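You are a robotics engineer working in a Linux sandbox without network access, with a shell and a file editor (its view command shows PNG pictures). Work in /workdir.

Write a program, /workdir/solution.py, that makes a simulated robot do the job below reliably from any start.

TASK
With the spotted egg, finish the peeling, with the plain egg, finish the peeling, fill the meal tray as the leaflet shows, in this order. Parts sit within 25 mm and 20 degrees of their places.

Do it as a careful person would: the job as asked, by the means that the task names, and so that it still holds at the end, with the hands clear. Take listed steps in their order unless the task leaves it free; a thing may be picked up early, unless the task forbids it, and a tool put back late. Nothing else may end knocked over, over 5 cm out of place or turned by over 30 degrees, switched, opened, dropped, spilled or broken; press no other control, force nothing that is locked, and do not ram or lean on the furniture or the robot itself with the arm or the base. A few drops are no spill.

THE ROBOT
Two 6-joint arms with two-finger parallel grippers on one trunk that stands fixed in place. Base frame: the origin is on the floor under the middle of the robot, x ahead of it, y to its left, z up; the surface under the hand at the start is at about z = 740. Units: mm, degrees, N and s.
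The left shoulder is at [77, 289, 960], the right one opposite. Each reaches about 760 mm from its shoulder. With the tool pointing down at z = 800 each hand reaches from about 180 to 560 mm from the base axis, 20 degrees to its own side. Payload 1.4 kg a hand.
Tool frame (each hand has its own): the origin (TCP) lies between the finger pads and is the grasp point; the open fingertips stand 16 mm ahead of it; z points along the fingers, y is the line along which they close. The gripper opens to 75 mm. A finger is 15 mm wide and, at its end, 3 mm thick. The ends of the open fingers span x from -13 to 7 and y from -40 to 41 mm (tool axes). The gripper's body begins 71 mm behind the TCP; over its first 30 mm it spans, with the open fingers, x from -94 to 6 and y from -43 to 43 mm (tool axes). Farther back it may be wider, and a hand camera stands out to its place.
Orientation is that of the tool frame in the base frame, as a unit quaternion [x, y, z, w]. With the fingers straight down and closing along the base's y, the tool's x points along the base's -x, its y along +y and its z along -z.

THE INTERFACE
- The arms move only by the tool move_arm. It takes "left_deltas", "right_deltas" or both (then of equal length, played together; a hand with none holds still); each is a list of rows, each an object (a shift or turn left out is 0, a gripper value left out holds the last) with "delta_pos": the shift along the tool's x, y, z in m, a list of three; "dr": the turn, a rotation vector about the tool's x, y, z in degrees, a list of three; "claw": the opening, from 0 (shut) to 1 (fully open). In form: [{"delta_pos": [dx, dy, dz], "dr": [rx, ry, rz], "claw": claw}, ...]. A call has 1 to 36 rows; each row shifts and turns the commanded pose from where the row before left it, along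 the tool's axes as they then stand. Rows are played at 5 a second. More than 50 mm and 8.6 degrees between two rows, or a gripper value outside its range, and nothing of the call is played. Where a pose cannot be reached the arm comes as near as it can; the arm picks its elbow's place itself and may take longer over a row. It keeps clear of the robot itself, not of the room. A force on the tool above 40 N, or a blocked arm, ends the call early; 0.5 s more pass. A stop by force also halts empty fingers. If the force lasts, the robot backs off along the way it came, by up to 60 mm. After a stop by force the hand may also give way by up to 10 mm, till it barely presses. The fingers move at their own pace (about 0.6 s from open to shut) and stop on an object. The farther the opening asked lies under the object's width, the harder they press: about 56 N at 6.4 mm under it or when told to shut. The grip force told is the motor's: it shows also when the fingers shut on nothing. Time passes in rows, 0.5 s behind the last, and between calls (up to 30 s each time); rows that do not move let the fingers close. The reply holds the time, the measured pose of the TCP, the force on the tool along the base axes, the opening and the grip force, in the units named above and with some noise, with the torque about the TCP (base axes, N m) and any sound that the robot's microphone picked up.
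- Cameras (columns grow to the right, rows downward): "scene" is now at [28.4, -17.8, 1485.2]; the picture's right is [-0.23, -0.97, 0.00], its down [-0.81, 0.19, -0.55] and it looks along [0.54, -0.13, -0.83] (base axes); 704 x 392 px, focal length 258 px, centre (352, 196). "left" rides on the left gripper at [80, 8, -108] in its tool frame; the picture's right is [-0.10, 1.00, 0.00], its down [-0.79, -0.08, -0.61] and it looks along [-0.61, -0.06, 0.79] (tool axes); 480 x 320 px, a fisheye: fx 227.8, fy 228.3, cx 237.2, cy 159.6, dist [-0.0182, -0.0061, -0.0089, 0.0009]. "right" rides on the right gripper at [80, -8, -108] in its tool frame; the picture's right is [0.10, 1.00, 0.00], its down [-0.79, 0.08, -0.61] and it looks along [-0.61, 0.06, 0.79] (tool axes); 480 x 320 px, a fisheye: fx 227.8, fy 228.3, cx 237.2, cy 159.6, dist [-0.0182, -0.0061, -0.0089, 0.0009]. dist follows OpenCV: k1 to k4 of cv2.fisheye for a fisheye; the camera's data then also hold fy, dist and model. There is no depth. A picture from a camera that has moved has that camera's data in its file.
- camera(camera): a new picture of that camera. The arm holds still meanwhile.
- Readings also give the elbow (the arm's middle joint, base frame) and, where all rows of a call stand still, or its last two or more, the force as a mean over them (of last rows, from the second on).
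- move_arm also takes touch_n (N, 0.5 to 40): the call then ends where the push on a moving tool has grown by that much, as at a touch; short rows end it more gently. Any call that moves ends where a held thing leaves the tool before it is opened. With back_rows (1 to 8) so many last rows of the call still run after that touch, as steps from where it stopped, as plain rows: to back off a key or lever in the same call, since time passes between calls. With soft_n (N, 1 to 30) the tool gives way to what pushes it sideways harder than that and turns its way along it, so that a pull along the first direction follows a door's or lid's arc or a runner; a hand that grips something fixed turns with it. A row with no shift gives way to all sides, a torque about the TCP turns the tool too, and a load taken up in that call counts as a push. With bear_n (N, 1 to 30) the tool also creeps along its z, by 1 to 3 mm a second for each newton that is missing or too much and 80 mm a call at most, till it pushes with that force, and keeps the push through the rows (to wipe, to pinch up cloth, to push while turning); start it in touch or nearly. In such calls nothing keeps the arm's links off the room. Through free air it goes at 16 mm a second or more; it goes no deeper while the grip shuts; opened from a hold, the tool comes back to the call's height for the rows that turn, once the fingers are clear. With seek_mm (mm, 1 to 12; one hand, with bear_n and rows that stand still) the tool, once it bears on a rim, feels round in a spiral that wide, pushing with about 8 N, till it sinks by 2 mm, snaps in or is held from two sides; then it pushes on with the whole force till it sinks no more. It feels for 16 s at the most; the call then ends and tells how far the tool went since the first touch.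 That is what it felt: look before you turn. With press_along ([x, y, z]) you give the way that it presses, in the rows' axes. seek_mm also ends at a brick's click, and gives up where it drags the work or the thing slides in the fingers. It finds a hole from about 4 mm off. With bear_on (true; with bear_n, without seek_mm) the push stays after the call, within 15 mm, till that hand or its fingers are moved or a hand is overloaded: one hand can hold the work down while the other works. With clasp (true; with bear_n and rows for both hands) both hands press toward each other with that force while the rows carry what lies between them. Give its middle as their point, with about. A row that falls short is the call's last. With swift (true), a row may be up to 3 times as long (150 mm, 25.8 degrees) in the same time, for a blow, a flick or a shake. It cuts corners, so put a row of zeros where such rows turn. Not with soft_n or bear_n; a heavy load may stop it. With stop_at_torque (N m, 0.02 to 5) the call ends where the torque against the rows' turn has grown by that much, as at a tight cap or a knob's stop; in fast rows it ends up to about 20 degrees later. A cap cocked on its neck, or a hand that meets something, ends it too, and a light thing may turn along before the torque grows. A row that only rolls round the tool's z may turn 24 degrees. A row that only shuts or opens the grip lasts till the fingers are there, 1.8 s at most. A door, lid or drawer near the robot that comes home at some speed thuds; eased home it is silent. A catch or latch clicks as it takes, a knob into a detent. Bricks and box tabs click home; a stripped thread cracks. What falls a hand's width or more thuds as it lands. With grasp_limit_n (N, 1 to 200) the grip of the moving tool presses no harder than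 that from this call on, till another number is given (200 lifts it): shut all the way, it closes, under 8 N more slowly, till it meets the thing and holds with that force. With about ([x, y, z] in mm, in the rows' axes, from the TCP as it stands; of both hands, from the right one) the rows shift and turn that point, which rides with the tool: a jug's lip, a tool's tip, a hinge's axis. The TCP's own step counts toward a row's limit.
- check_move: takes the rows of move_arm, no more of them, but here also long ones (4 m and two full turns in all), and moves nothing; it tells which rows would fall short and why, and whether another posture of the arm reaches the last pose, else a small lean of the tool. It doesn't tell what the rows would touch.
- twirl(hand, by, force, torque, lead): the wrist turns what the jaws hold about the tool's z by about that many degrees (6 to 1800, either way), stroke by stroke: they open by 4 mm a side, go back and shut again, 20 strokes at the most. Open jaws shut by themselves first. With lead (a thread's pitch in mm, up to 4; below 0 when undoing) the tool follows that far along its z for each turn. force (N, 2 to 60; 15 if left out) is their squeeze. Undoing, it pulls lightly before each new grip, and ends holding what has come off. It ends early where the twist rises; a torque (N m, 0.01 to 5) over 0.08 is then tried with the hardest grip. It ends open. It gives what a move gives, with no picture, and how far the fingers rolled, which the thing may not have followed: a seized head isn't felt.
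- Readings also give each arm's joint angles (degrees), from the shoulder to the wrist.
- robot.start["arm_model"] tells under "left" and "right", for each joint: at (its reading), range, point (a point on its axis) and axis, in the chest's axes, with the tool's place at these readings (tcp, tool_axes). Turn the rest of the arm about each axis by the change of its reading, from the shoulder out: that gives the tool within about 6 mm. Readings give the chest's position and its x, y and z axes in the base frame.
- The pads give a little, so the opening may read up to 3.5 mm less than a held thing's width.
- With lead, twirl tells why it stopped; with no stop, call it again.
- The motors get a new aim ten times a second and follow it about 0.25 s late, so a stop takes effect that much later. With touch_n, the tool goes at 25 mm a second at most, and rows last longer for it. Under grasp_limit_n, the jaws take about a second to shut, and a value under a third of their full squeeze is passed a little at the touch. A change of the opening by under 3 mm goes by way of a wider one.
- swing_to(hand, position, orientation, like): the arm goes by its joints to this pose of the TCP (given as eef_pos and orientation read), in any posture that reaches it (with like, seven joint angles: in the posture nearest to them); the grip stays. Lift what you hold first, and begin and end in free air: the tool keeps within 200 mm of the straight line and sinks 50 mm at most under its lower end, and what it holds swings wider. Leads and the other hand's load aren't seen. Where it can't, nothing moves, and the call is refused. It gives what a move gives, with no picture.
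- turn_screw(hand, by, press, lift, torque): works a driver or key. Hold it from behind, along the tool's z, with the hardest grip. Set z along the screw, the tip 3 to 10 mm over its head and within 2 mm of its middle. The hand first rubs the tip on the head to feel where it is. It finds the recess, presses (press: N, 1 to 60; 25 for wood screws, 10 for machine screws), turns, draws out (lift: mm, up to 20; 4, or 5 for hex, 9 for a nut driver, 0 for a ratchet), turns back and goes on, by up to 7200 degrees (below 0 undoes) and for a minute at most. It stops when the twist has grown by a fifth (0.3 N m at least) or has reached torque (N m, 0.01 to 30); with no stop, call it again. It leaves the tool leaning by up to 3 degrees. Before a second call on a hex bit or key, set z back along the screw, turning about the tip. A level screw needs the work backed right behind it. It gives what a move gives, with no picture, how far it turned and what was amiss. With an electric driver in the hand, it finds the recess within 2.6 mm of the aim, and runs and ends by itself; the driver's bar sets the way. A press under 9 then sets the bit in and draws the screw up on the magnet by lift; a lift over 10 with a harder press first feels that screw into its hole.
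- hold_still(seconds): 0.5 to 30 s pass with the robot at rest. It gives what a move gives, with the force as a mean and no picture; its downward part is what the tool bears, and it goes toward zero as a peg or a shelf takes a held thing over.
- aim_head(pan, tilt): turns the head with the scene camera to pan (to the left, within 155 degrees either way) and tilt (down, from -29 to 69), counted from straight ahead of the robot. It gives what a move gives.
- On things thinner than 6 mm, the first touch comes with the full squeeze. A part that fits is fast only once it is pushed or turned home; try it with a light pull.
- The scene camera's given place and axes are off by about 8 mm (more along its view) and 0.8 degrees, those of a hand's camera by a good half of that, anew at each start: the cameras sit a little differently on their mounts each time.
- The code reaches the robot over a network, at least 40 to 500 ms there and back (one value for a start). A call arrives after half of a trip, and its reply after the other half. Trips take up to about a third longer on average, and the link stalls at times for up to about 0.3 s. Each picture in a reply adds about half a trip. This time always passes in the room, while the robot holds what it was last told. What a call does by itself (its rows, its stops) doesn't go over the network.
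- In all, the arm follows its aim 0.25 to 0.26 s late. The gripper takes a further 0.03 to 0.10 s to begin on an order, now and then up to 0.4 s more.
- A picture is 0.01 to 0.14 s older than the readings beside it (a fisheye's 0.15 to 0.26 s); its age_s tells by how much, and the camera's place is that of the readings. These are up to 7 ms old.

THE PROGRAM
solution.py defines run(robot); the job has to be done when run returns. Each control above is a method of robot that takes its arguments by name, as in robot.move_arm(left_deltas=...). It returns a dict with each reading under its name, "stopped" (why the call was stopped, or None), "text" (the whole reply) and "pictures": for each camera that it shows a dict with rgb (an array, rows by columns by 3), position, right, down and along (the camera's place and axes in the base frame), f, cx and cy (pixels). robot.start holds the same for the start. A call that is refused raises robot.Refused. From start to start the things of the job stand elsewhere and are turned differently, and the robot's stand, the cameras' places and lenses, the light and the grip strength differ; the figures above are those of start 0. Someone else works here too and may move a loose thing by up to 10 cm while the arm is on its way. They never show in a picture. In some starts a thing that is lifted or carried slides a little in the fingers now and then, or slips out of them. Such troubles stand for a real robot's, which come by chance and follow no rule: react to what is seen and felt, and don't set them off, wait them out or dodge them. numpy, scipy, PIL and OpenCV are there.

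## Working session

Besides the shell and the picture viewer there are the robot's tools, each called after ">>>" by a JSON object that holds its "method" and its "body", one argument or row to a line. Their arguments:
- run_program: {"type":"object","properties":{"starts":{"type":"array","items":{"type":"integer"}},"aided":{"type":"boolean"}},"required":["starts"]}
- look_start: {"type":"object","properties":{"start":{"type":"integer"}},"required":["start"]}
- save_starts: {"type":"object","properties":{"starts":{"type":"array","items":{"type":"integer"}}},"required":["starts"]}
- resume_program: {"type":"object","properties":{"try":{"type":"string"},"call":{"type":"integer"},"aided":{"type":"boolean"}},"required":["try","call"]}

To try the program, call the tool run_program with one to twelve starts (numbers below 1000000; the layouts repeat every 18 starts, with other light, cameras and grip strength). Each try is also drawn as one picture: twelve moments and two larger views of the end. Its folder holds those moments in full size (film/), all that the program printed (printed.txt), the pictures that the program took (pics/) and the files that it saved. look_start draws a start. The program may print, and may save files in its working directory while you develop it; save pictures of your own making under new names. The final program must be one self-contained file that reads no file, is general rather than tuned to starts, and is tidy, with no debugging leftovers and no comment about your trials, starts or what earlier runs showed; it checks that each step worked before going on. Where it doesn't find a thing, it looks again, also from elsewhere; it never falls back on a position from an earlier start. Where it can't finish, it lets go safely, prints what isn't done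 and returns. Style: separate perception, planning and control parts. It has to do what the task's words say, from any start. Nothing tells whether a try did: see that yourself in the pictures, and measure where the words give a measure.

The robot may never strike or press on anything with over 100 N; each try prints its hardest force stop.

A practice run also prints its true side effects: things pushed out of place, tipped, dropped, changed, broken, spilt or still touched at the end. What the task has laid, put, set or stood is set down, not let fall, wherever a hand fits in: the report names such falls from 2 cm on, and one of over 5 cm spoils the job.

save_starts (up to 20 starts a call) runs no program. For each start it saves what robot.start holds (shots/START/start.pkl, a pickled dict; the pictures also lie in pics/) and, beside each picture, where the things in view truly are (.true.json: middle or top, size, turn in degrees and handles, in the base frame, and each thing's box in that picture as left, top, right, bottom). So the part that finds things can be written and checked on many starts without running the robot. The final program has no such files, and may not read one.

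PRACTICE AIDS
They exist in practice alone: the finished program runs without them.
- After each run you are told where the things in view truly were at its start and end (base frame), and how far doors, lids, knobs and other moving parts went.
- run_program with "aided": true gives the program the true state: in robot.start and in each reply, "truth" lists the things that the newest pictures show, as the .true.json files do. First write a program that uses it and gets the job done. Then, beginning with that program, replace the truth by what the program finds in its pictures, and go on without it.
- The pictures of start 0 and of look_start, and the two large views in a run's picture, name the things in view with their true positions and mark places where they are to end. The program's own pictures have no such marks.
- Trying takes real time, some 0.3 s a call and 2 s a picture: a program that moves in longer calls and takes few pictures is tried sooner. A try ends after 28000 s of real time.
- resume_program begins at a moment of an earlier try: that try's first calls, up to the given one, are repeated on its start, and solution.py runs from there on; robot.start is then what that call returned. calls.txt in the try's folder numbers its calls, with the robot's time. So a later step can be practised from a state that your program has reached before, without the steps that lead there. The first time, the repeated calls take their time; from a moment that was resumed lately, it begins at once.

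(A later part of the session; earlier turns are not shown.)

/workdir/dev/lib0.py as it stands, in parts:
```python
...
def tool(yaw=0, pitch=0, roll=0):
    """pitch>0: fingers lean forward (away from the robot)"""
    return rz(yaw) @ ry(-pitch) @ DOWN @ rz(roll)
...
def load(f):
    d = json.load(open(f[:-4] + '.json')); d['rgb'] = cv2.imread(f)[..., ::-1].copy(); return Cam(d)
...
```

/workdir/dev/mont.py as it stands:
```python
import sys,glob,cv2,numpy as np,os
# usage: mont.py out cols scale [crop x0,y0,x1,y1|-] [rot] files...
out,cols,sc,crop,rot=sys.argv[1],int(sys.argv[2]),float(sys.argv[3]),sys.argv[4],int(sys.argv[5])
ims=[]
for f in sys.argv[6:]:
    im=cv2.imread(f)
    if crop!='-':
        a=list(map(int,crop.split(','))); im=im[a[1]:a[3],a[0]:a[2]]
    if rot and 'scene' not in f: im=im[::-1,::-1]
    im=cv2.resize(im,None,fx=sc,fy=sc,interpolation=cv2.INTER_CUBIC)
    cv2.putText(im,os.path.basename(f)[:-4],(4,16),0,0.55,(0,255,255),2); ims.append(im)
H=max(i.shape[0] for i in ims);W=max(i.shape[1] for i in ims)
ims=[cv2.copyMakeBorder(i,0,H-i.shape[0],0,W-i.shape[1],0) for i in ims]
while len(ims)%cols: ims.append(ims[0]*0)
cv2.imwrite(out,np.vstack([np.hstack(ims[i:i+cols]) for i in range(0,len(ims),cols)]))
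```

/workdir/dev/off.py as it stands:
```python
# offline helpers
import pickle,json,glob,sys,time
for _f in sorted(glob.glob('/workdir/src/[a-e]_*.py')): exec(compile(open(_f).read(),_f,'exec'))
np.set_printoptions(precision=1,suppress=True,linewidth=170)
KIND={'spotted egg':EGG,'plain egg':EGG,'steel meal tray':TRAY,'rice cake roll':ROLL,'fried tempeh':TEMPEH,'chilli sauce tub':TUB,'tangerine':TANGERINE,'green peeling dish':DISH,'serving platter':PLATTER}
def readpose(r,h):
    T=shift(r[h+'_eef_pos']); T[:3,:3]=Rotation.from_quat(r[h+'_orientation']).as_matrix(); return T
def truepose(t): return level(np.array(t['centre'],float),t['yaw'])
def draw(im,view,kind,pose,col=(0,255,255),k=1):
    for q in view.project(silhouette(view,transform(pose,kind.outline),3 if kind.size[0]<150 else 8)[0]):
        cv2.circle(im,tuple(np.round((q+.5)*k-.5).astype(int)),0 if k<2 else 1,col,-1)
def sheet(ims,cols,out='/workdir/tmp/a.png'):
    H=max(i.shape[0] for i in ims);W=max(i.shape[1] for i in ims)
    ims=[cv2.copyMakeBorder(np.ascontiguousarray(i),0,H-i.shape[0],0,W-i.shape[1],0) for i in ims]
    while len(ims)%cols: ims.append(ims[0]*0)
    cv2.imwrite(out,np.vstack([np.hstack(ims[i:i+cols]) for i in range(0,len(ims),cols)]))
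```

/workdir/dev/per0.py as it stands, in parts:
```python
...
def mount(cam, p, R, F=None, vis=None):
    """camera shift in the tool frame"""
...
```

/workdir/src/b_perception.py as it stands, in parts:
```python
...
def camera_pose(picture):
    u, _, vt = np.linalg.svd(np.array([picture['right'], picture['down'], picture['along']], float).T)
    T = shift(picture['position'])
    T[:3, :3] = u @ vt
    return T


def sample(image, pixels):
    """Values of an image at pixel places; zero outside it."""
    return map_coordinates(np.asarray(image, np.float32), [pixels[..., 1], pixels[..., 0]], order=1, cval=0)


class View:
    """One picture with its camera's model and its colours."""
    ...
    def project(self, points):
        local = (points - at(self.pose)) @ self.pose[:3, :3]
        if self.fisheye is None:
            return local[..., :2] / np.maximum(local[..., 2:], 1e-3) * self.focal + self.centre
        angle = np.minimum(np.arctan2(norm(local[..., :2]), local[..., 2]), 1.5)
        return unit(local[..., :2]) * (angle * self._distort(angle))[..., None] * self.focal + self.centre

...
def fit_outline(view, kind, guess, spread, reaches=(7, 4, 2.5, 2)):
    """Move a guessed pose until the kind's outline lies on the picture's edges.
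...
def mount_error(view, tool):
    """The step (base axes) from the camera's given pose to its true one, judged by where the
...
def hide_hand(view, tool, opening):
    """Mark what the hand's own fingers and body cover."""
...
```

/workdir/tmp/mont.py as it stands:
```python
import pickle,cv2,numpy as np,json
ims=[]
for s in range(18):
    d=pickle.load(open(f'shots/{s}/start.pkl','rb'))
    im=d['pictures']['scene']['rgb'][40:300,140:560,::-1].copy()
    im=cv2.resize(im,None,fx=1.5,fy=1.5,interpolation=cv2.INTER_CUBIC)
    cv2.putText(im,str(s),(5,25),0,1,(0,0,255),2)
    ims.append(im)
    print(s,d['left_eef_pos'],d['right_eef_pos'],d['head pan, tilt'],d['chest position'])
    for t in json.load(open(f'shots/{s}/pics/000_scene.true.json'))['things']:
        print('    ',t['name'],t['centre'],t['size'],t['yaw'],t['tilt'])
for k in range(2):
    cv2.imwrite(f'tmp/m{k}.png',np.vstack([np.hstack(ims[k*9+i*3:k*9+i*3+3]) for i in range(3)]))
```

```bash
cd /workdir && cat dev/e7.py dev/e6.py dev/e4.py; cat dev/per0.py | head -60; ls shots/0 shots/0/pics; cat shots/0/pics/*scene.true.json | head -c 2500
```

```text
def run(robot):
    b = Bot(robot); log=[]
    b.go('left',[260,460,980],tool(35,0),quiet=True,step=50)
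    b.go('right',[260,-480,980],tool(-35,0),quiet=True,step=50)
    rng=np.random.default_rng(1)
    for h,c,pit in(('left',A([500,280,850.]),0),('right',A([600,-300,860.]),30)):
        p=c.copy(); roll=0
        for i in range(45):
            d=rng.normal(size=3)*rng.choice([1.5,4,12])
            if i%3==0: d[:2]=0; d[2]*=2
            p=np.clip(p+d,c-[40,50,25],c+[15,50,30])
            if i%7==6: roll=rng.uniform(-40,40)
            R=tool(0,pit,roll)
            b.go(h,p,R,quiet=True,hold=rng.choice([0,0,2]))
            r1=b.last
            r2=robot.hold_still(seconds=.5) if i%4==0 else r1
            log.append((h,b.cmd[h],[(r[h+'_eef_pos'],r[h+'_orientation'],r[h+'_joint angles'],r[h+'_ft_force'],r['t']) for r in(r1,r2)]))
        b.go(h,[260,470*SIDE[h],980],tool(35*SIDE[h],0),quiet=True,step=50)
    pickle.dump(log,open('log.pkl','wb'))
def run(robot):
    b = Bot(robot); log=[]
    T={}
    def shot(c,tag):
        d=b.pic(c)
        for t in b.last['truth']: T[(t['name'],tuple(t['centre']))]=t
        log.append(dict(tag=tag,cam=c,pic=d,read={k:v for k,v in b.last.items() if k not in('pictures','text')}))
    b.go('left',[260,460,980],tool(35,0),quiet=True,step=50)
    b.go('right',[260,-480,980],tool(-35,0),quiet=True,step=50)
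    b.last=robot.aim_head(pan=-5,tilt=56); shot('scene','scene')
    find=lambda n:[t for t in T.values() if t['name']==n]
    d=A(find('green peeling dish')[0]['centre']); tr=A(find('steel meal tray')[0]['centre'])
    def view(h,c,z,pit,roll,tag,claw=1,fw=20):
        for p2 in range(pit,60,5):
            R=tool(azim(h,c),p2,roll); p=A([c[0],c[1],z])-R[:,0]*fw
            if margin(h,p,R)>5:
                b.go(h,p,R,quiet=True,hold=2,step=50,astep=8.5,claw=claw); shot(h,tag); return
    view('left',d,900,0,0,'dish')
    view('left',d,830,10,0,'dish',claw=0)
    view('left',d,830,0,80,'dish',claw=.6)
    view('left',d,830,0,40,'dish')
    view('left',d,830,0,-80,'dish')
    view('left',tr,900,10,-40,'tray')
    view('left',tr,850,10,0,'tray')
    b.go('left',[260,460,980],tool(35,0),quiet=True,step=50)
    view('right',tr,920,0,0,'tray')
    view('right',tr,850,10,70,'tray',claw=0)
    view('right',tr,850,10,-70,'tray',claw=.6)
    view('right',tr,850,35,0,'tray')
    for n in ('rice cake roll','fried tempeh','chilli sauce tub','tangerine'):
        for t in find(n): view('right',A(t['centre']),840,0,0,n)
    pickle.dump(dict(log=log,things=list(T.values())),open('log.pkl','wb'))
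def run(robot):
    b = Bot(robot); H='left'
    def fine(p,R,**k):
        b.go(H,p,R,quiet=True,**k)
        e=p-b.pose(H)[0]
        if np.linalg.norm(e)>2: b.go(H,p+e*.6,R,quiet=True,hold=1)
    def look(name):
        p,Q=b.cmd[H]
        b.go(H, p, Q, claw=0.95, hold=1, quiet=True)
        b.go(H, [p[0],p[1],820], Q, quiet=True); b.pic(H); t=truth(b.last,name); eggs(b.last)
        return A(t['centre']), t['yaw']
    def rub(c,R,claw):
        b.go(H, c+[0,0,55], R, claw=claw, quiet=True)
        fine(c+[0,0,12], R, step=20)
        b.go(H, b.cmd[H][0], R, claw=0, hold=4, grasp_limit_n=4, quiet=True)
        b.go(H, c+[0,0,-25], R, step=4, hold=1)
        b.go(H, b.pose(H)[0], R, step=15, quiet=True)
    n='spotted egg'
    c,yaw=look(n)
    for da in (90,50,130,0,90):
        rub(c,pick_frame(H,c,yaw+da),.95); c,yaw=look(n)
    R=pick_frame(H,c,yaw+90)
    b.go(H, c+[0,0,55], R, claw=.9, quiet=True)
    fine(c+[0,0,4], R, step=20)
    b.go(H, b.cmd[H][0], R, claw=0, hold=4, grasp_limit_n=6)
    b.go(H, c+[0,0,100], R); b.pic(H)
    E=A([420,60,900.])
    b.go(H, E, tool(-35,10))
    Rr=tool(55,60)
    for roll in (0,-60,-110,60):
        b.go(H,E,tool(-35,10,roll),quiet=True)
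        b.go('right', E-Rr@A([75,0,20.])-Rr[:,2]*20, Rr); b.pic('right')
        b.go('right', E-Rr@A([75,0,20.])-Rr[:,2]*90, Rr,quiet=True)
exec(open('/workdir/dev/lib0.py').read())
from scipy.optimize import least_squares
from scipy.ndimage import map_coordinates
def rrect(l, w, r, z, n=7):
    out = []
    for k, (sx, sy) in enumerate(((1, 1), (-1, 1), (-1, -1), (1, -1))):
        a = np.radians(90 * k + np.linspace(0, 90, n))
        out.append(np.c_[sx * (l / 2 - r) + r * np.cos(a), sy * (w / 2 - r) + r * np.sin(a), np.full(n, z)])
    return np.vstack(out)
def outline(cam, V, step=4.0):
    """3D points along the silhouette of a convex vertex set, with a second point a little farther along"""
    d = V - cam.p; c = unit(d.mean(0)); u = unit(np.cross(c, [0.1, 0.2, 1.1] if abs(c[2]) < .9 else [1, 0, 0])); v = np.cross(c, u)
    w = np.maximum(d @ c, 1e-3)
    idx = cv2.convexHull((np.c_[d @ u, d @ v] / w[:, None] * 1000).astype(np.float32), returnPoints=False)[:, 0]
    H = V[np.r_[idx, idx[0]]]
    s = np.r_[0, np.cumsum(np.linalg.norm(np.diff(H, axis=0), axis=1))]
    t = np.linspace(0, s[-1], max(24, int(s[-1] / step)), endpoint=False)
    at = lambda t: np.stack([np.interp(t % s[-1], s, H[:, k]) for k in range(3)], 1)
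    return at(t), at(t + 1.0) - at(t - 1.0)
def edges(cam, P, T, centre, score, free, reach, minstep):
    uv = cam.project(P); tg = cam.project(P + T * .5) - uv
    n = np.c_[tg[:, 1], -tg[:, 0]]; n /= np.linalg.norm(n, axis=1, keepdims=True) + 1e-9
    out = cam.project(centre + (P - centre) * 1.02) - uv
    n *= np.sign(np.sum(n * out))
    k = np.arange(-reach - 3, reach + 3.01, .5)
    xy = uv[:, None] + n[:, None] * k[None, :, None]
    S = map_coordinates(score, [xy[..., 1], xy[..., 0]], order=1, mode='nearest')
    F = map_coordinates(free.astype(np.float32), [xy[..., 1], xy[..., 0]], order=1, cval=0) > .99
    ker = np.r_[[.5, .75, 1, 1, 1, .6], 0, [-.6, -1, -1, -1, -.75, -.5]]; ker /= ker[:6].sum()
    W = np.lib.stride_tricks.sliding_window_view
    G = W(S, 13, axis=1) @ ker; G[~W(F, 13, axis=1).all(-1)] = -9
    i = np.clip(G.argmax(1), 1, G.shape[1] - 2); r = np.arange(len(P))
    a, b, c = G[r, i - 1], G[r, i], G[r, i + 1]
    ok = (b > minstep) & (a > -9) & (c > -9) & (b >= a) & (b >= c)
    off = k[6:-6][i] + .5 * np.clip(.5 * (a - c) / np.minimum(a - 2 * b + c, -1e-6), -.5, .5)
    return uv + n * off[:, None], n, ok
def chroma(rgb):
    f = cv2.GaussianBlur(rgb.astype(np.float32), (0, 0), .7) + 8
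    return f / f.sum(-1, keepdims=True)
def freemask(cam):
    g = cv2.GaussianBlur(cam.rgb, (0, 0), 1).astype(np.float32)
    dark = (g.max(-1) < 62) & (g.max(-1) - g.min(-1) < 14)
    return cv2.dilate(dark.astype(np.uint8), np.ones((3, 3))) == 0
import copy
def moved(cam, x, about):
    c = copy.copy(cam); R = Rot.from_rotvec(x[3:], degrees=True).as_matrix()
    c.R = R @ cam.R; c.p = about + x[:3] + R @ (cam.p - about); return c
def fitcam(cam, bodies, about, x=None, reaches=(25, 15, 8, 4, 3, 3), vis=None):
    x = np.zeros(6) if x is None else x; free = freemask(cam)
    for reach in reaches:
        c = moved(cam, x, about); obs = []
        for V, score, ms in bodies:
            P, T = outline(c, V); e, n, ok = edges(c, P, T, V.mean(0), score, free, reach, ms)
            obs.append((P[ok], e[ok], n[ok]))
        P, e, n = (np.vstack(k) for k in zip(*obs))
        f = lambda x: np.r_[np.sum((moved(cam, x, about).project(P) - e) * n, 1), x[:3] / 15, x[3:] / 5]
        sol = least_squares(f, x, loss='cauchy', f_scale=max(.5, reach / 6)); x = sol.x
    r = sol.fun[:-6]
    if vis is not None:
        c = moved(cam, x, about)
shots/0:
pics
start.pkl

shots/0/pics:
000_left.json
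000_left.png
000_left.true.json
000_right.json
000_right.png
000_right.true.json
000_scene.json
000_scene.png
000_scene.true.json
{"time_s": 0.0, "things": [{"name": "spotted egg", "centre": [540.0, 220.0, 765.0], "size": [57.0, 44.0, 45.0], "yaw": -16.0, "tilt": 26, "foot_top_z": [733.0, 798.0]}, {"name": "plain egg", "centre": [535.0, 138.0, 765.0], "size": [57.0, 44.0, 45.0], "yaw": 9.0, "tilt": 26, "foot_top_z": [733.0, 798.0]}, {"name": "steel meal tray", "centre": [449.0, -105.0, 753.0], "size": [280.0, 216.0, 26.0], "yaw": 2.0, "tilt": 0, "foot_top_z": [740.0, 766.0], "box": [304, 168, 388, 253]}, {"name": "rice cake roll", "centre": [680.0, -426.0, 762.0], "size": [118.0, 37.0, 35.0], "yaw": -93.0, "tilt": 0, "foot_top_z": [744.0, 779.0], "box": [395, 135, 425, 147]}, {"name": "rice cake roll", "centre": [612.0, -422.0, 762.0], "size": [118.0, 37.0, 35.0], "yaw": -93.0, "tilt": 0, "foot_top_z": [744.0, 779.0], "box": [400, 147, 431, 160]}, {"name": "fried tempeh", "centre": [542.0, -378.0, 753.0], "size": [68.0, 44.0, 19.0], "yaw": -88.0, "tilt": 0, "foot_top_z": [744.0, 763.0], "box": [400, 164, 422, 179]}, {"name": "chilli sauce tub", "centre": [338.0, -320.0, 754.0], "size": [48.0, 48.0, 29.0], "yaw": 16.0, "tilt": 0, "foot_top_z": [740.0, 769.0], "box": [410, 215, 425, 230]}, {"name": "tangerine", "centre": [468.0, -394.0, 767.0], "size": [52.0, 52.0, 46.0], "yaw": -93.0, "tilt": 4, "foot_top_z": [742.0, 792.0], "box": [416, 177, 432, 192]}, {"name": "green peeling dish", "centre": [540.0, 180.0, 755.0], "size": [210.0, 180.0, 30.0], "yaw": -90.0, "tilt": 0, "foot_top_z": [740.0, 770.0], "box": [219, 177, 287, 229]}, {"name": "serving platter", "centre": [575.0, -420.0, 747.0], "size": [200.0, 300.0, 14.0], "yaw": -93.0, "tilt": 0, "foot_top_z": [740.0, 754.0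], "box": [384, 132, 458, 200]}]}
```

View /workdir/start0/pics/000_scene.png

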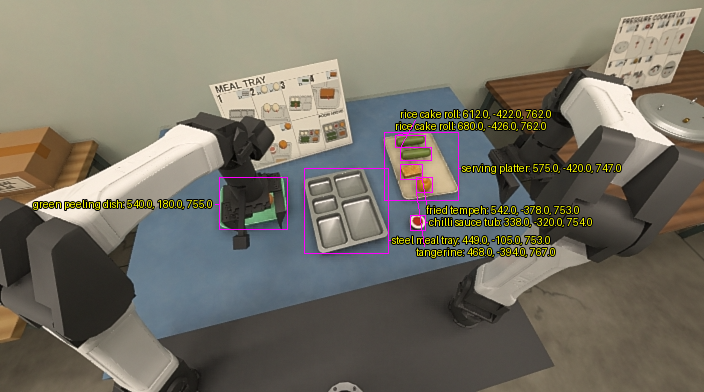

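```bash
cd /workdir && ls runs/010_start0/pics runs/009_start0/pics runs/008_start0/pics runs/003_start0/pics runs/004_start0/pics | grep png | tr '\n' ' '; python dev/mont.py tmp/a.png 3 1.0 - 0 runs/010_start0/pics/*.png; cat runs/010_start0/printed.txt | cut -c1-260 | head -50
```

```text
000_left.png 000_right.png 000_scene.png 002_scene.png 004_scene.png 006_left.png 008_left.png 010_left.png 013_left.png 015_left.png 017_left.png 019_left.png 021_left.png 024_left.png 026_left.png 028_left.png 031_left.png 000_left.png 000_right.png 000_scene.png 003_left.png 006_left.png 007_left.png 008_left.png 010_left.png 012_left.png 015_left.png 017_left.png 019_left.png 021_left.png 024_left.png 026_left.png 030_left.png 032_left.png 000_left.png 000_right.png 000_scene.png 007_left.png 009_left.png 012_left.png 016_left.png 022_left.png 025_left.png 027_left.png 032_left.png 038_left.png 040_left.png 043_left.png 047_left.png 054_left.png 056_left.png 058_left.png 063_left.png 069_left.png 071_left.png 074_left.png 078_left.png 085_left.png 087_left.png 089_left.png 094_left.png 000_left.png 000_right.png 000_scene.png 012_left.png 023_left.png 030_left.png 033_left.png 037_left.png 047_left.png 055_left.png 056_left.png 059_left.png 069_left.png 077_left.png 079_left.png 084_left.png 091_left.png 094_left.png 098_left.png 101_left.png 087_left.png 090_left.png 101_left.png 111_left.png 121_left.png 131_left.png 141_left.png 147_left.png 152_right.png 156_right.png 160_right.png 165_right.png     [('spotted egg', [593.0, 216.0, 765.0], -70.0, 77), ('plain egg', [543.0, 122.0, 765.0], 12.0, 26)]
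t 115.9 left cmd [593. 216. 740.] err [10.4  1.  34.2] rot [ 0.2 -2.7  0.4] F [-0.6, -0.1, 5.2] op 43.9 6.7 stop None
    [('spotted egg', [608.0, 220.0, 766.0], -73.0, 90), ('plain egg', [549.0, 125.0, 765.0], 10.0, 26)]
t 129.4 left cmd [608. 220. 741.] err [10.3 -0.3 41.6] rot [ 0.2 -3.   0.1] F [-3.6, 1.0, 8.6] op 42.1 6.6 stop None
UNREACHABLE left [618.3 219.7 820. ] (array([  12.7,   79.1,   13.8,   81.1,   90.5, -100.3]), np.float64(-2.5102054658531188))
    [('spotted egg', [609.0, 207.0, 765.0], -97.0, 77), ('plain egg', [551.0, 128.0, 765.0], 9.0, 26)]
t 141.8 left cmd [609. 207. 740.] err [10.9  0.1 32.7] rot [-0.2 -2.8  0.5] F [-1.2, -0.6, 4.9] op 48.4 4.9 stop None
    [('spotted egg', [630.0, 209.0, 765.0], -95.0, 103), ('plain egg', [558.0, 132.0, 765.0], 6.0, 26)]
t 154.4 left cmd [630. 209. 740.] err [ 7.6 -1.  23.6] rot [-0.1 -1.8 -0. ] F [-1.1, 0.0, 4.6] op 54.7 1.4 stop None
UNREACHABLE left [637.6 208.  820. ] (array([ 8.7, 79.1, 13.8, 63.1, 89.9,  3.8]), np.float64(-0.2693138971638973))
    [('spotted egg', [636.0, 211.0, 765.0], -96.0, 103), ('plain egg', [565.0, 132.0, 765.0], 5.0, 26)]
t 168.2 left cmd [636. 211. 740.] err [15.5 -2.  28.9] rot [-0.5 -3.9 -0.2] F [-0.8, -0.4, 2.4] op 42.5 4.8 stop None
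    [('spotted egg', [646.0, 211.0, 766.0], -98.0, 90), ('plain egg', [572.0, 130.0, 765.0], 6.0, 26)]
t 178.1 left cmd [643.7 211.8 762.5] err [ 5.7 -0.8  9.5] rot [ 0.1 -1.5 -0. ] F [0.3, -0.1, 0.3] op 42.7 6.6 stop None
UNREACHABLE left [646. 211. 866.] (array([ 4. , 74.9, 13.8, 73.3, 88.6, 86.2]), np.float64(-1.3694868022115543))
t 182.0 left cmd [420.  60. 900.] err [ 1.8  0.  -3.1] rot [0.2 0.1 0.6] F [-0.4, 0.3, -0.8] op 42.6 6.3 stop None
t 186.1 right cmd [421.6  62.3 985. ] err [-14.1 -47.8  -3.3] rot [-2.7  5.  -4.4] F [-2.7, -2.2, -0.9] op 74.7 0.1 stop None
   >> ['right hand out of reach, approached as far as the arm can: row 14 (row 14: the arm would meet the other arm; short by 4.0 mm and 1.0 degrees)']
t 190.4 right cmd [421.6  62.3 985. ] err [-12.9 -42.2   0.1] rot [-2.3  4.4 -3.5] F [-1.8, -2.1, -0.3] op 74.7 0.0 stop None
t 194.5 right cmd [421.6  62.3 985. ] err [ 10.1 -63.8  21. ] rot [-2.5 -0.3 -8.2] F [-1.5, -9.6, 4.8] op 74.4 0.1 stop None
t 201.6 right cmd [421.6  62.3 985. ] err [-38.9 -87.8  42.5] rot [-2.1  2.7 -4.3] F [0.8, -0.2, 0.2] op 75.0 0.0 stop None
   >> ['right hand out of reach, approached as far as the arm can: row 1 (row 1: the arm would meet the other arm; short by 36.0 mm and 0.0 degrees)']
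```

View /workdir/tmp/a.png

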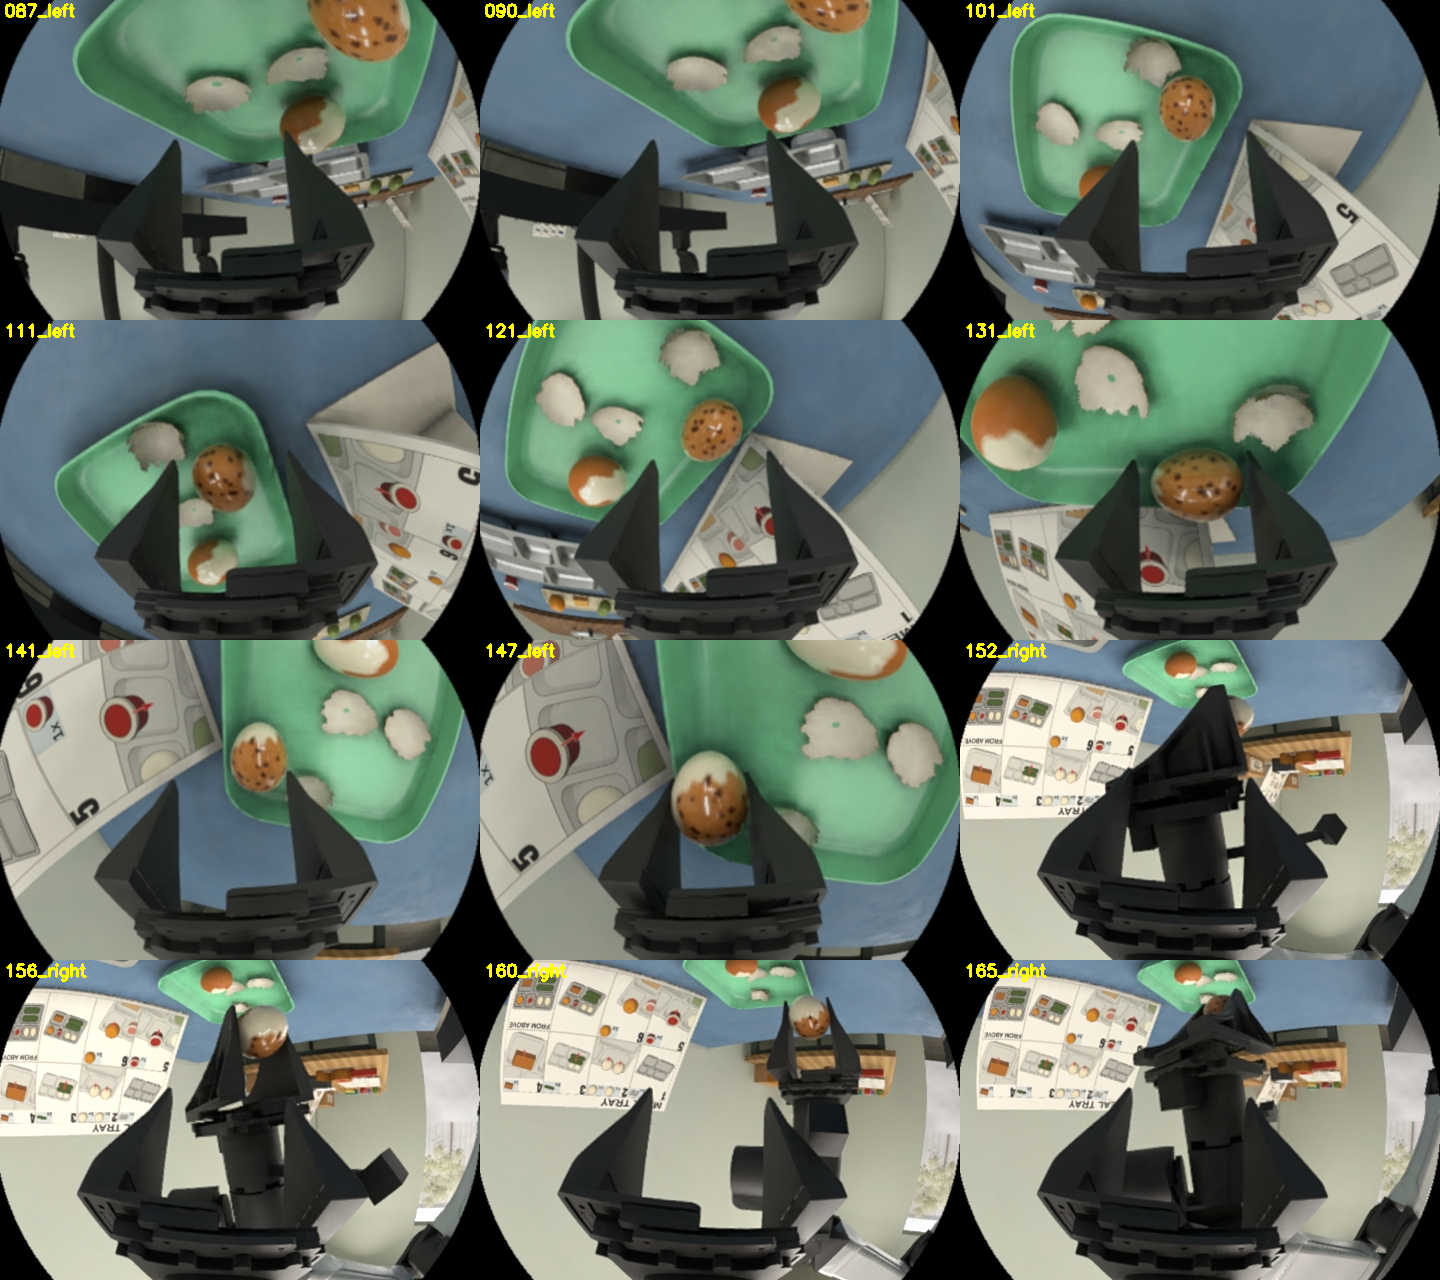

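```bash
cd /workdir && python dev/mont.py tmp/a.png 4 1.6 120,20,360,220 0 runs/009_start0/pics/0{12,23,30,33,37,47,55,56,59,69,77,79,84,91,94,98}_left.png
```

```text
(no output)
```

View /workdir/tmp/a.png

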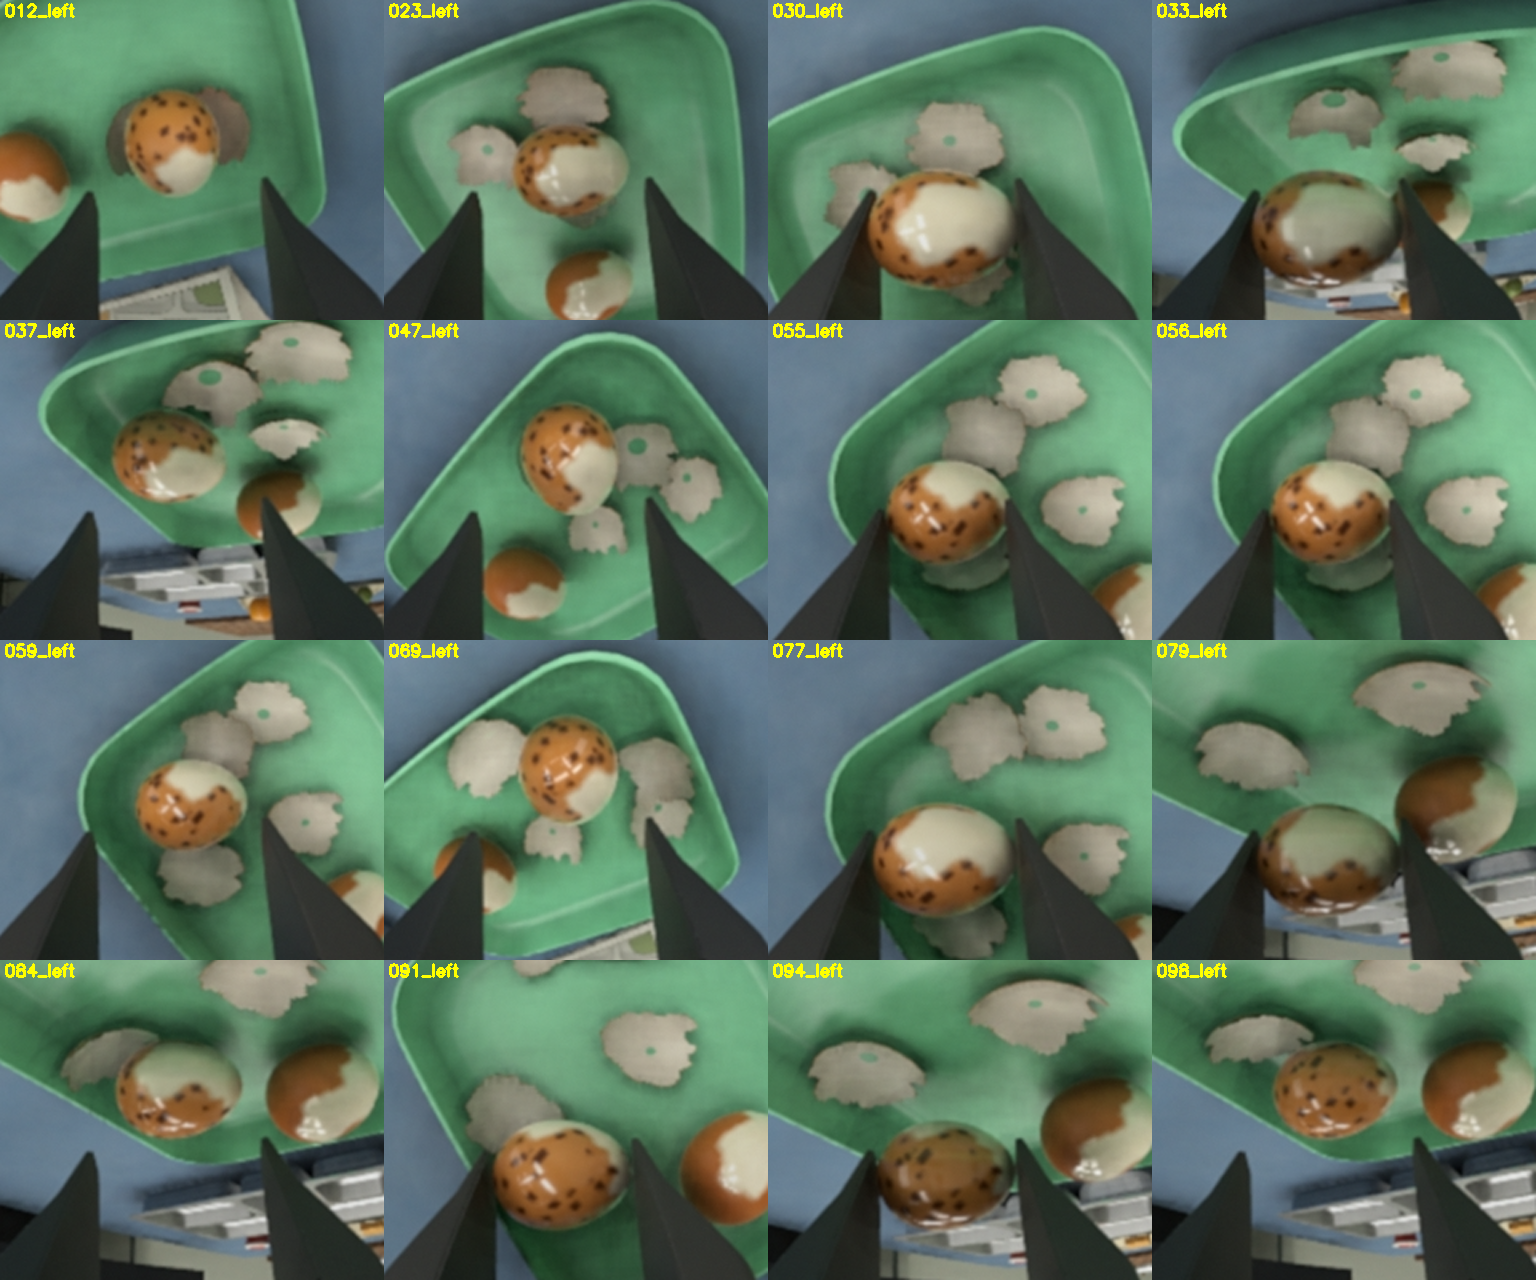

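```bash
cd /workdir && cat > dev/cal.py <<'EOF'
exec(open('/workdir/dev/off.py').read())
def aligned(s):
    D=pickle.load(open(f'runs/012_start{s}/log.pkl','rb')); things=D['things']; mount={}
    for e in D['log']:
        if e['cam']=='scene': continue
        h=e['cam']; tool=readpose(e['read'],h); v=View(e['pic'],camera_pose(e['pic']))
        if h not in mount:
            st=mount_error(v,tool)
            if st is None: continue
            mount[h]=inverse(tool)@nudged(v.pose,st)
        v.pose=tool@mount[h]; hide_hand(v,tool,e['read'][h+'_opening'])
        nm='green peeling dish' if e['tag']=='dish' else 'steel meal tray'
        t=[t for t in things if t['name']==nm][0]; P=truepose(t)
        p,a,vis=fit_outline(v,KIND[nm],P,np.array([15,15,8,3,3,5.]),(20,14,8,4,2.5,2))
        ok=a>.8 and vis>.5
        if ok: v.pose=P@inverse(p)@v.pose
        yield e,v,things,ok
def crop(v,kind,poses,k=4,r=48):
    c=v.project(at(poses[0])); im=cv2.resize(v.rgb[...,::-1],None,fx=k,fy=k,interpolation=cv2.INTER_CUBIC)
    for p,col in zip(poses,((0,255,255),(255,0,255))): draw(im,v,kind,p,col,k)
    im=cv2.copyMakeBorder(im,400,400,400,400,0); x,y=(c*k+400).astype(int)
    return im[y-r*k:y+r*k,x-r*k:x+r*k]
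EOF
cat > tmp/t.py <<'EOF'
exec(open('/workdir/dev/cal.py').read())
ims=[]
for s in (1,2,3,5,13):
    for e,v,things,ok in aligned(s):
        if e['tag']!='dish' or not ok: continue
        for t in things:
            if KIND[t['name']] is EGG:
                P=truepose(t)
                if not sample(v.seen,v.project(at(P))[None])[0]>.5: continue
                p,a,vis=fit_outline(v,EGG,P,np.array([8,8,8,.1,.1,10.]))
                l=inverse(P)@p
                print(s,t['name'][:5],at(l),'%.0f a %.2f vis %.2f rng %.0f'%(yaw_of(l),a,vis,norm(at(P)-at(v.pose))))
                if s in(1,3): ims.append(crop(v,EGG,[P,p],3))
sheet(ims[:20],5)
EOF
python tmp/t.py
```

```text
1 spott [ 0.5  0.1 -3.4] -6 a 1.00 vis 0.87 rng 239
1 plain [ 0.3 -0.4 -0.6] 0 a 0.84 vis 1.00 rng 244Traceback (most recent call last):
  File "/workdir/tmp/t.py", line 7, in <module>
    if KIND[t['name']] is EGG:
       ~~~~^^^^^^^^^^^
KeyError: 'leaflet'
```

View /workdir/tmp/a.png

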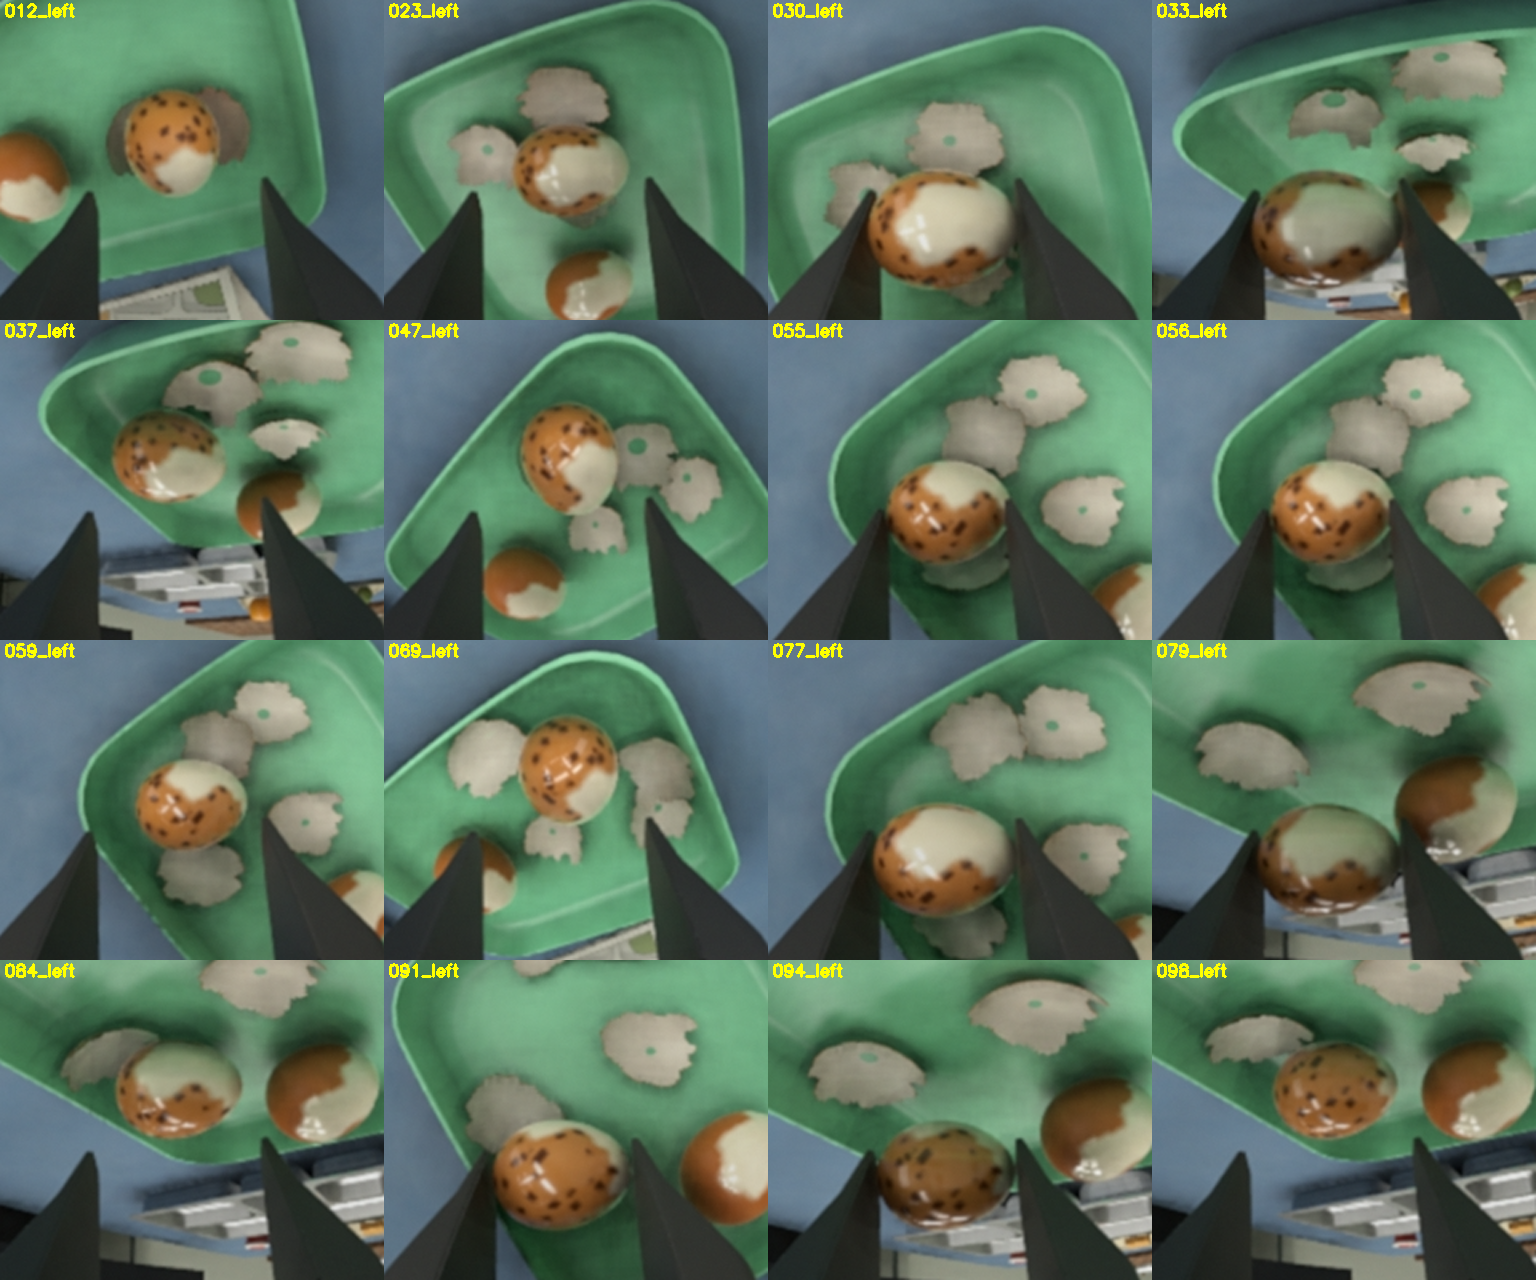

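```bash
cd /workdir && sed -i "s/KIND\[t\['name'\]\] is EGG/KIND.get(t['name']) is EGG/; s/sheet(ims\[:20\],5)/sheet(ims[:15],5)/" tmp/t.py && python tmp/t.py
```

```text
1 spott [ 0.5  0.1 -3.4] -6 a 1.00 vis 0.87 rng 239
1 plain [ 0.3 -0.4 -0.6] 0 a 0.84 vis 1.00 rng 244
1 spott [ 1.4  0.4 -3.4] -5 a 0.87 vis 1.00 rng 178
1 plain [ 0.4 -0.4  0.2] 3 a 0.81 vis 1.00 rng 186
1 spott [-1.3 -1.6 -1.7] -2 a 0.97 vis 1.00 rng 171
1 plain [-2.4 -1.3 -0.3] 1 a 0.98 vis 0.79 rng 197
1 spott [ 0.1 -1.1 -3. ] -4 a 0.87 vis 1.00 rng 172
1 plain [-0.5 -1.  -0.3] 3 a 0.80 vis 0.93 rng 192
1 spott [-0.9  1.3 -1.5] -9 a 1.00 vis 1.00 rng 195
1 plain [-0.1  0.1 -2.6] -4 a 0.84 vis 1.00 rng 169
2 spott [ 1.3  0.5 -3.7] -6 a 0.99 vis 1.00 rng 239
2 plain [ 0.6 -0.2  0.1] 1 a 0.82 vis 1.00 rng 244
2 spott [ 1.5  0.6 -3.1] -6 a 0.97 vis 1.00 rng 182
2 plain [ 0.5 -0.2  0.6] 2 a 0.80 vis 1.00 rng 188
2 spott [-0.6 -1.6 -1.7] -1 a 0.93 vis 1.00 rng 168
2 plain [-0.8  0.1  1.5] 6 a 0.84 vis 0.78 rng 200
2 spott [ 0.6 -0.9 -2.8] -4 a 0.84 vis 1.00 rng 174
2 plain [-0.2 -0.2  0.8] 4 a 0.79 vis 0.97 rng 197
2 spott [-0.8  1.3 -1.1] -9 a 0.96 vis 1.00 rng 200
2 plain [-0.3  0.5 -2.2] -3 a 0.81 vis 1.00 rng 176
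3 spott [ 0.8  0.4 -0.5] -2 a 1.00 vis 0.92 rng 242
3 plain [ 0.7 -0.4 -0.6] -0 a 1.00 vis 1.00 rng 244
3 spott [ 1.3  0.8 -2.6] -6 a 1.00 vis 1.00 rng 181
3 plain [ 0.4 -0.1  0.7] 1 a 0.79 vis 1.00 rng 184
3 spott [-0.5 -1.2 -2. ] -3 a 0.94 vis 1.00 rng 169
3 plain [-1.1 -0.4  0.5] 7 a 0.96 vis 0.79 rng 197
3 spott [ 0.6 -0.5 -2.6] -4 a 0.82 vis 1.00 rng 175
3 plain [-0.2 -0.4  0.5] 4 a 0.81 vis 0.97 rng 194
3 spott [-1.1  1.3 -0.8] -9 a 0.94 vis 1.00 rng 195
3 plain [-0.4  0.5 -2.2] -4 a 0.87 vis 0.96 rng 170
5 spott [ 0.4  0.3 -2.7] -7 a 0.97 vis 1.00 rng 245
5 plain [-0.2  0.7  0.7] -0 a 0.86 vis 1.00 rng 250
5 spott [ 1.   0.8 -2.8] -6 a 0.95 vis 1.00 rng 189
5 plain [0.1 0.8 1.3] 1 a 0.79 vis 1.00 rng 195
5 spott [-1.5 -1.5 -1. ] -3 a 0.90 vis 1.00 rng 175
5 plain [-2.2  0.9  1.6] 6 a 0.93 vis 0.77 rng 204
5 spott [-0.4 -0.8 -2.6] -5 a 0.92 vis 1.00 rng 182
5 plain [-0.8  0.6  0.4] 2 a 0.78 vis 0.94 rng 203
5 spott [-0.7  0.4  0.3] -10 a 1.00 vis 1.00 rng 208
5 plain [ 0.   0.2 -0.7] -4 a 0.86 vis 1.00 rng 181
13 spott [ 0.9  0.9 -3.4] -6 a 1.00 vis 0.84 rng 236
13 plain [ 0.9  0.3 -0.5] 0 a 0.84 vis 1.00 rng 239
13 spott [ 1.8  1.5 -3.5] -6 a 0.94 vis 1.00 rng 176
13 plain [ 1.7  0.2 -0.5] 1 a 0.81 vis 1.00 rng 180
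13 spott [-1.1 -0.1 -1.8] -6 a 0.85 vis 0.80 rng 169
13 plain [-0.8  0.4 -0.2] 2 a 0.79 vis 0.96 rng 186
13 spott [-1.   0.8 -0.1] -9 a 1.00 vis 1.00 rng 189
13 plain [-0.2  0.7 -1.8] -5 a 0.86 vis 0.82 rng 166
```

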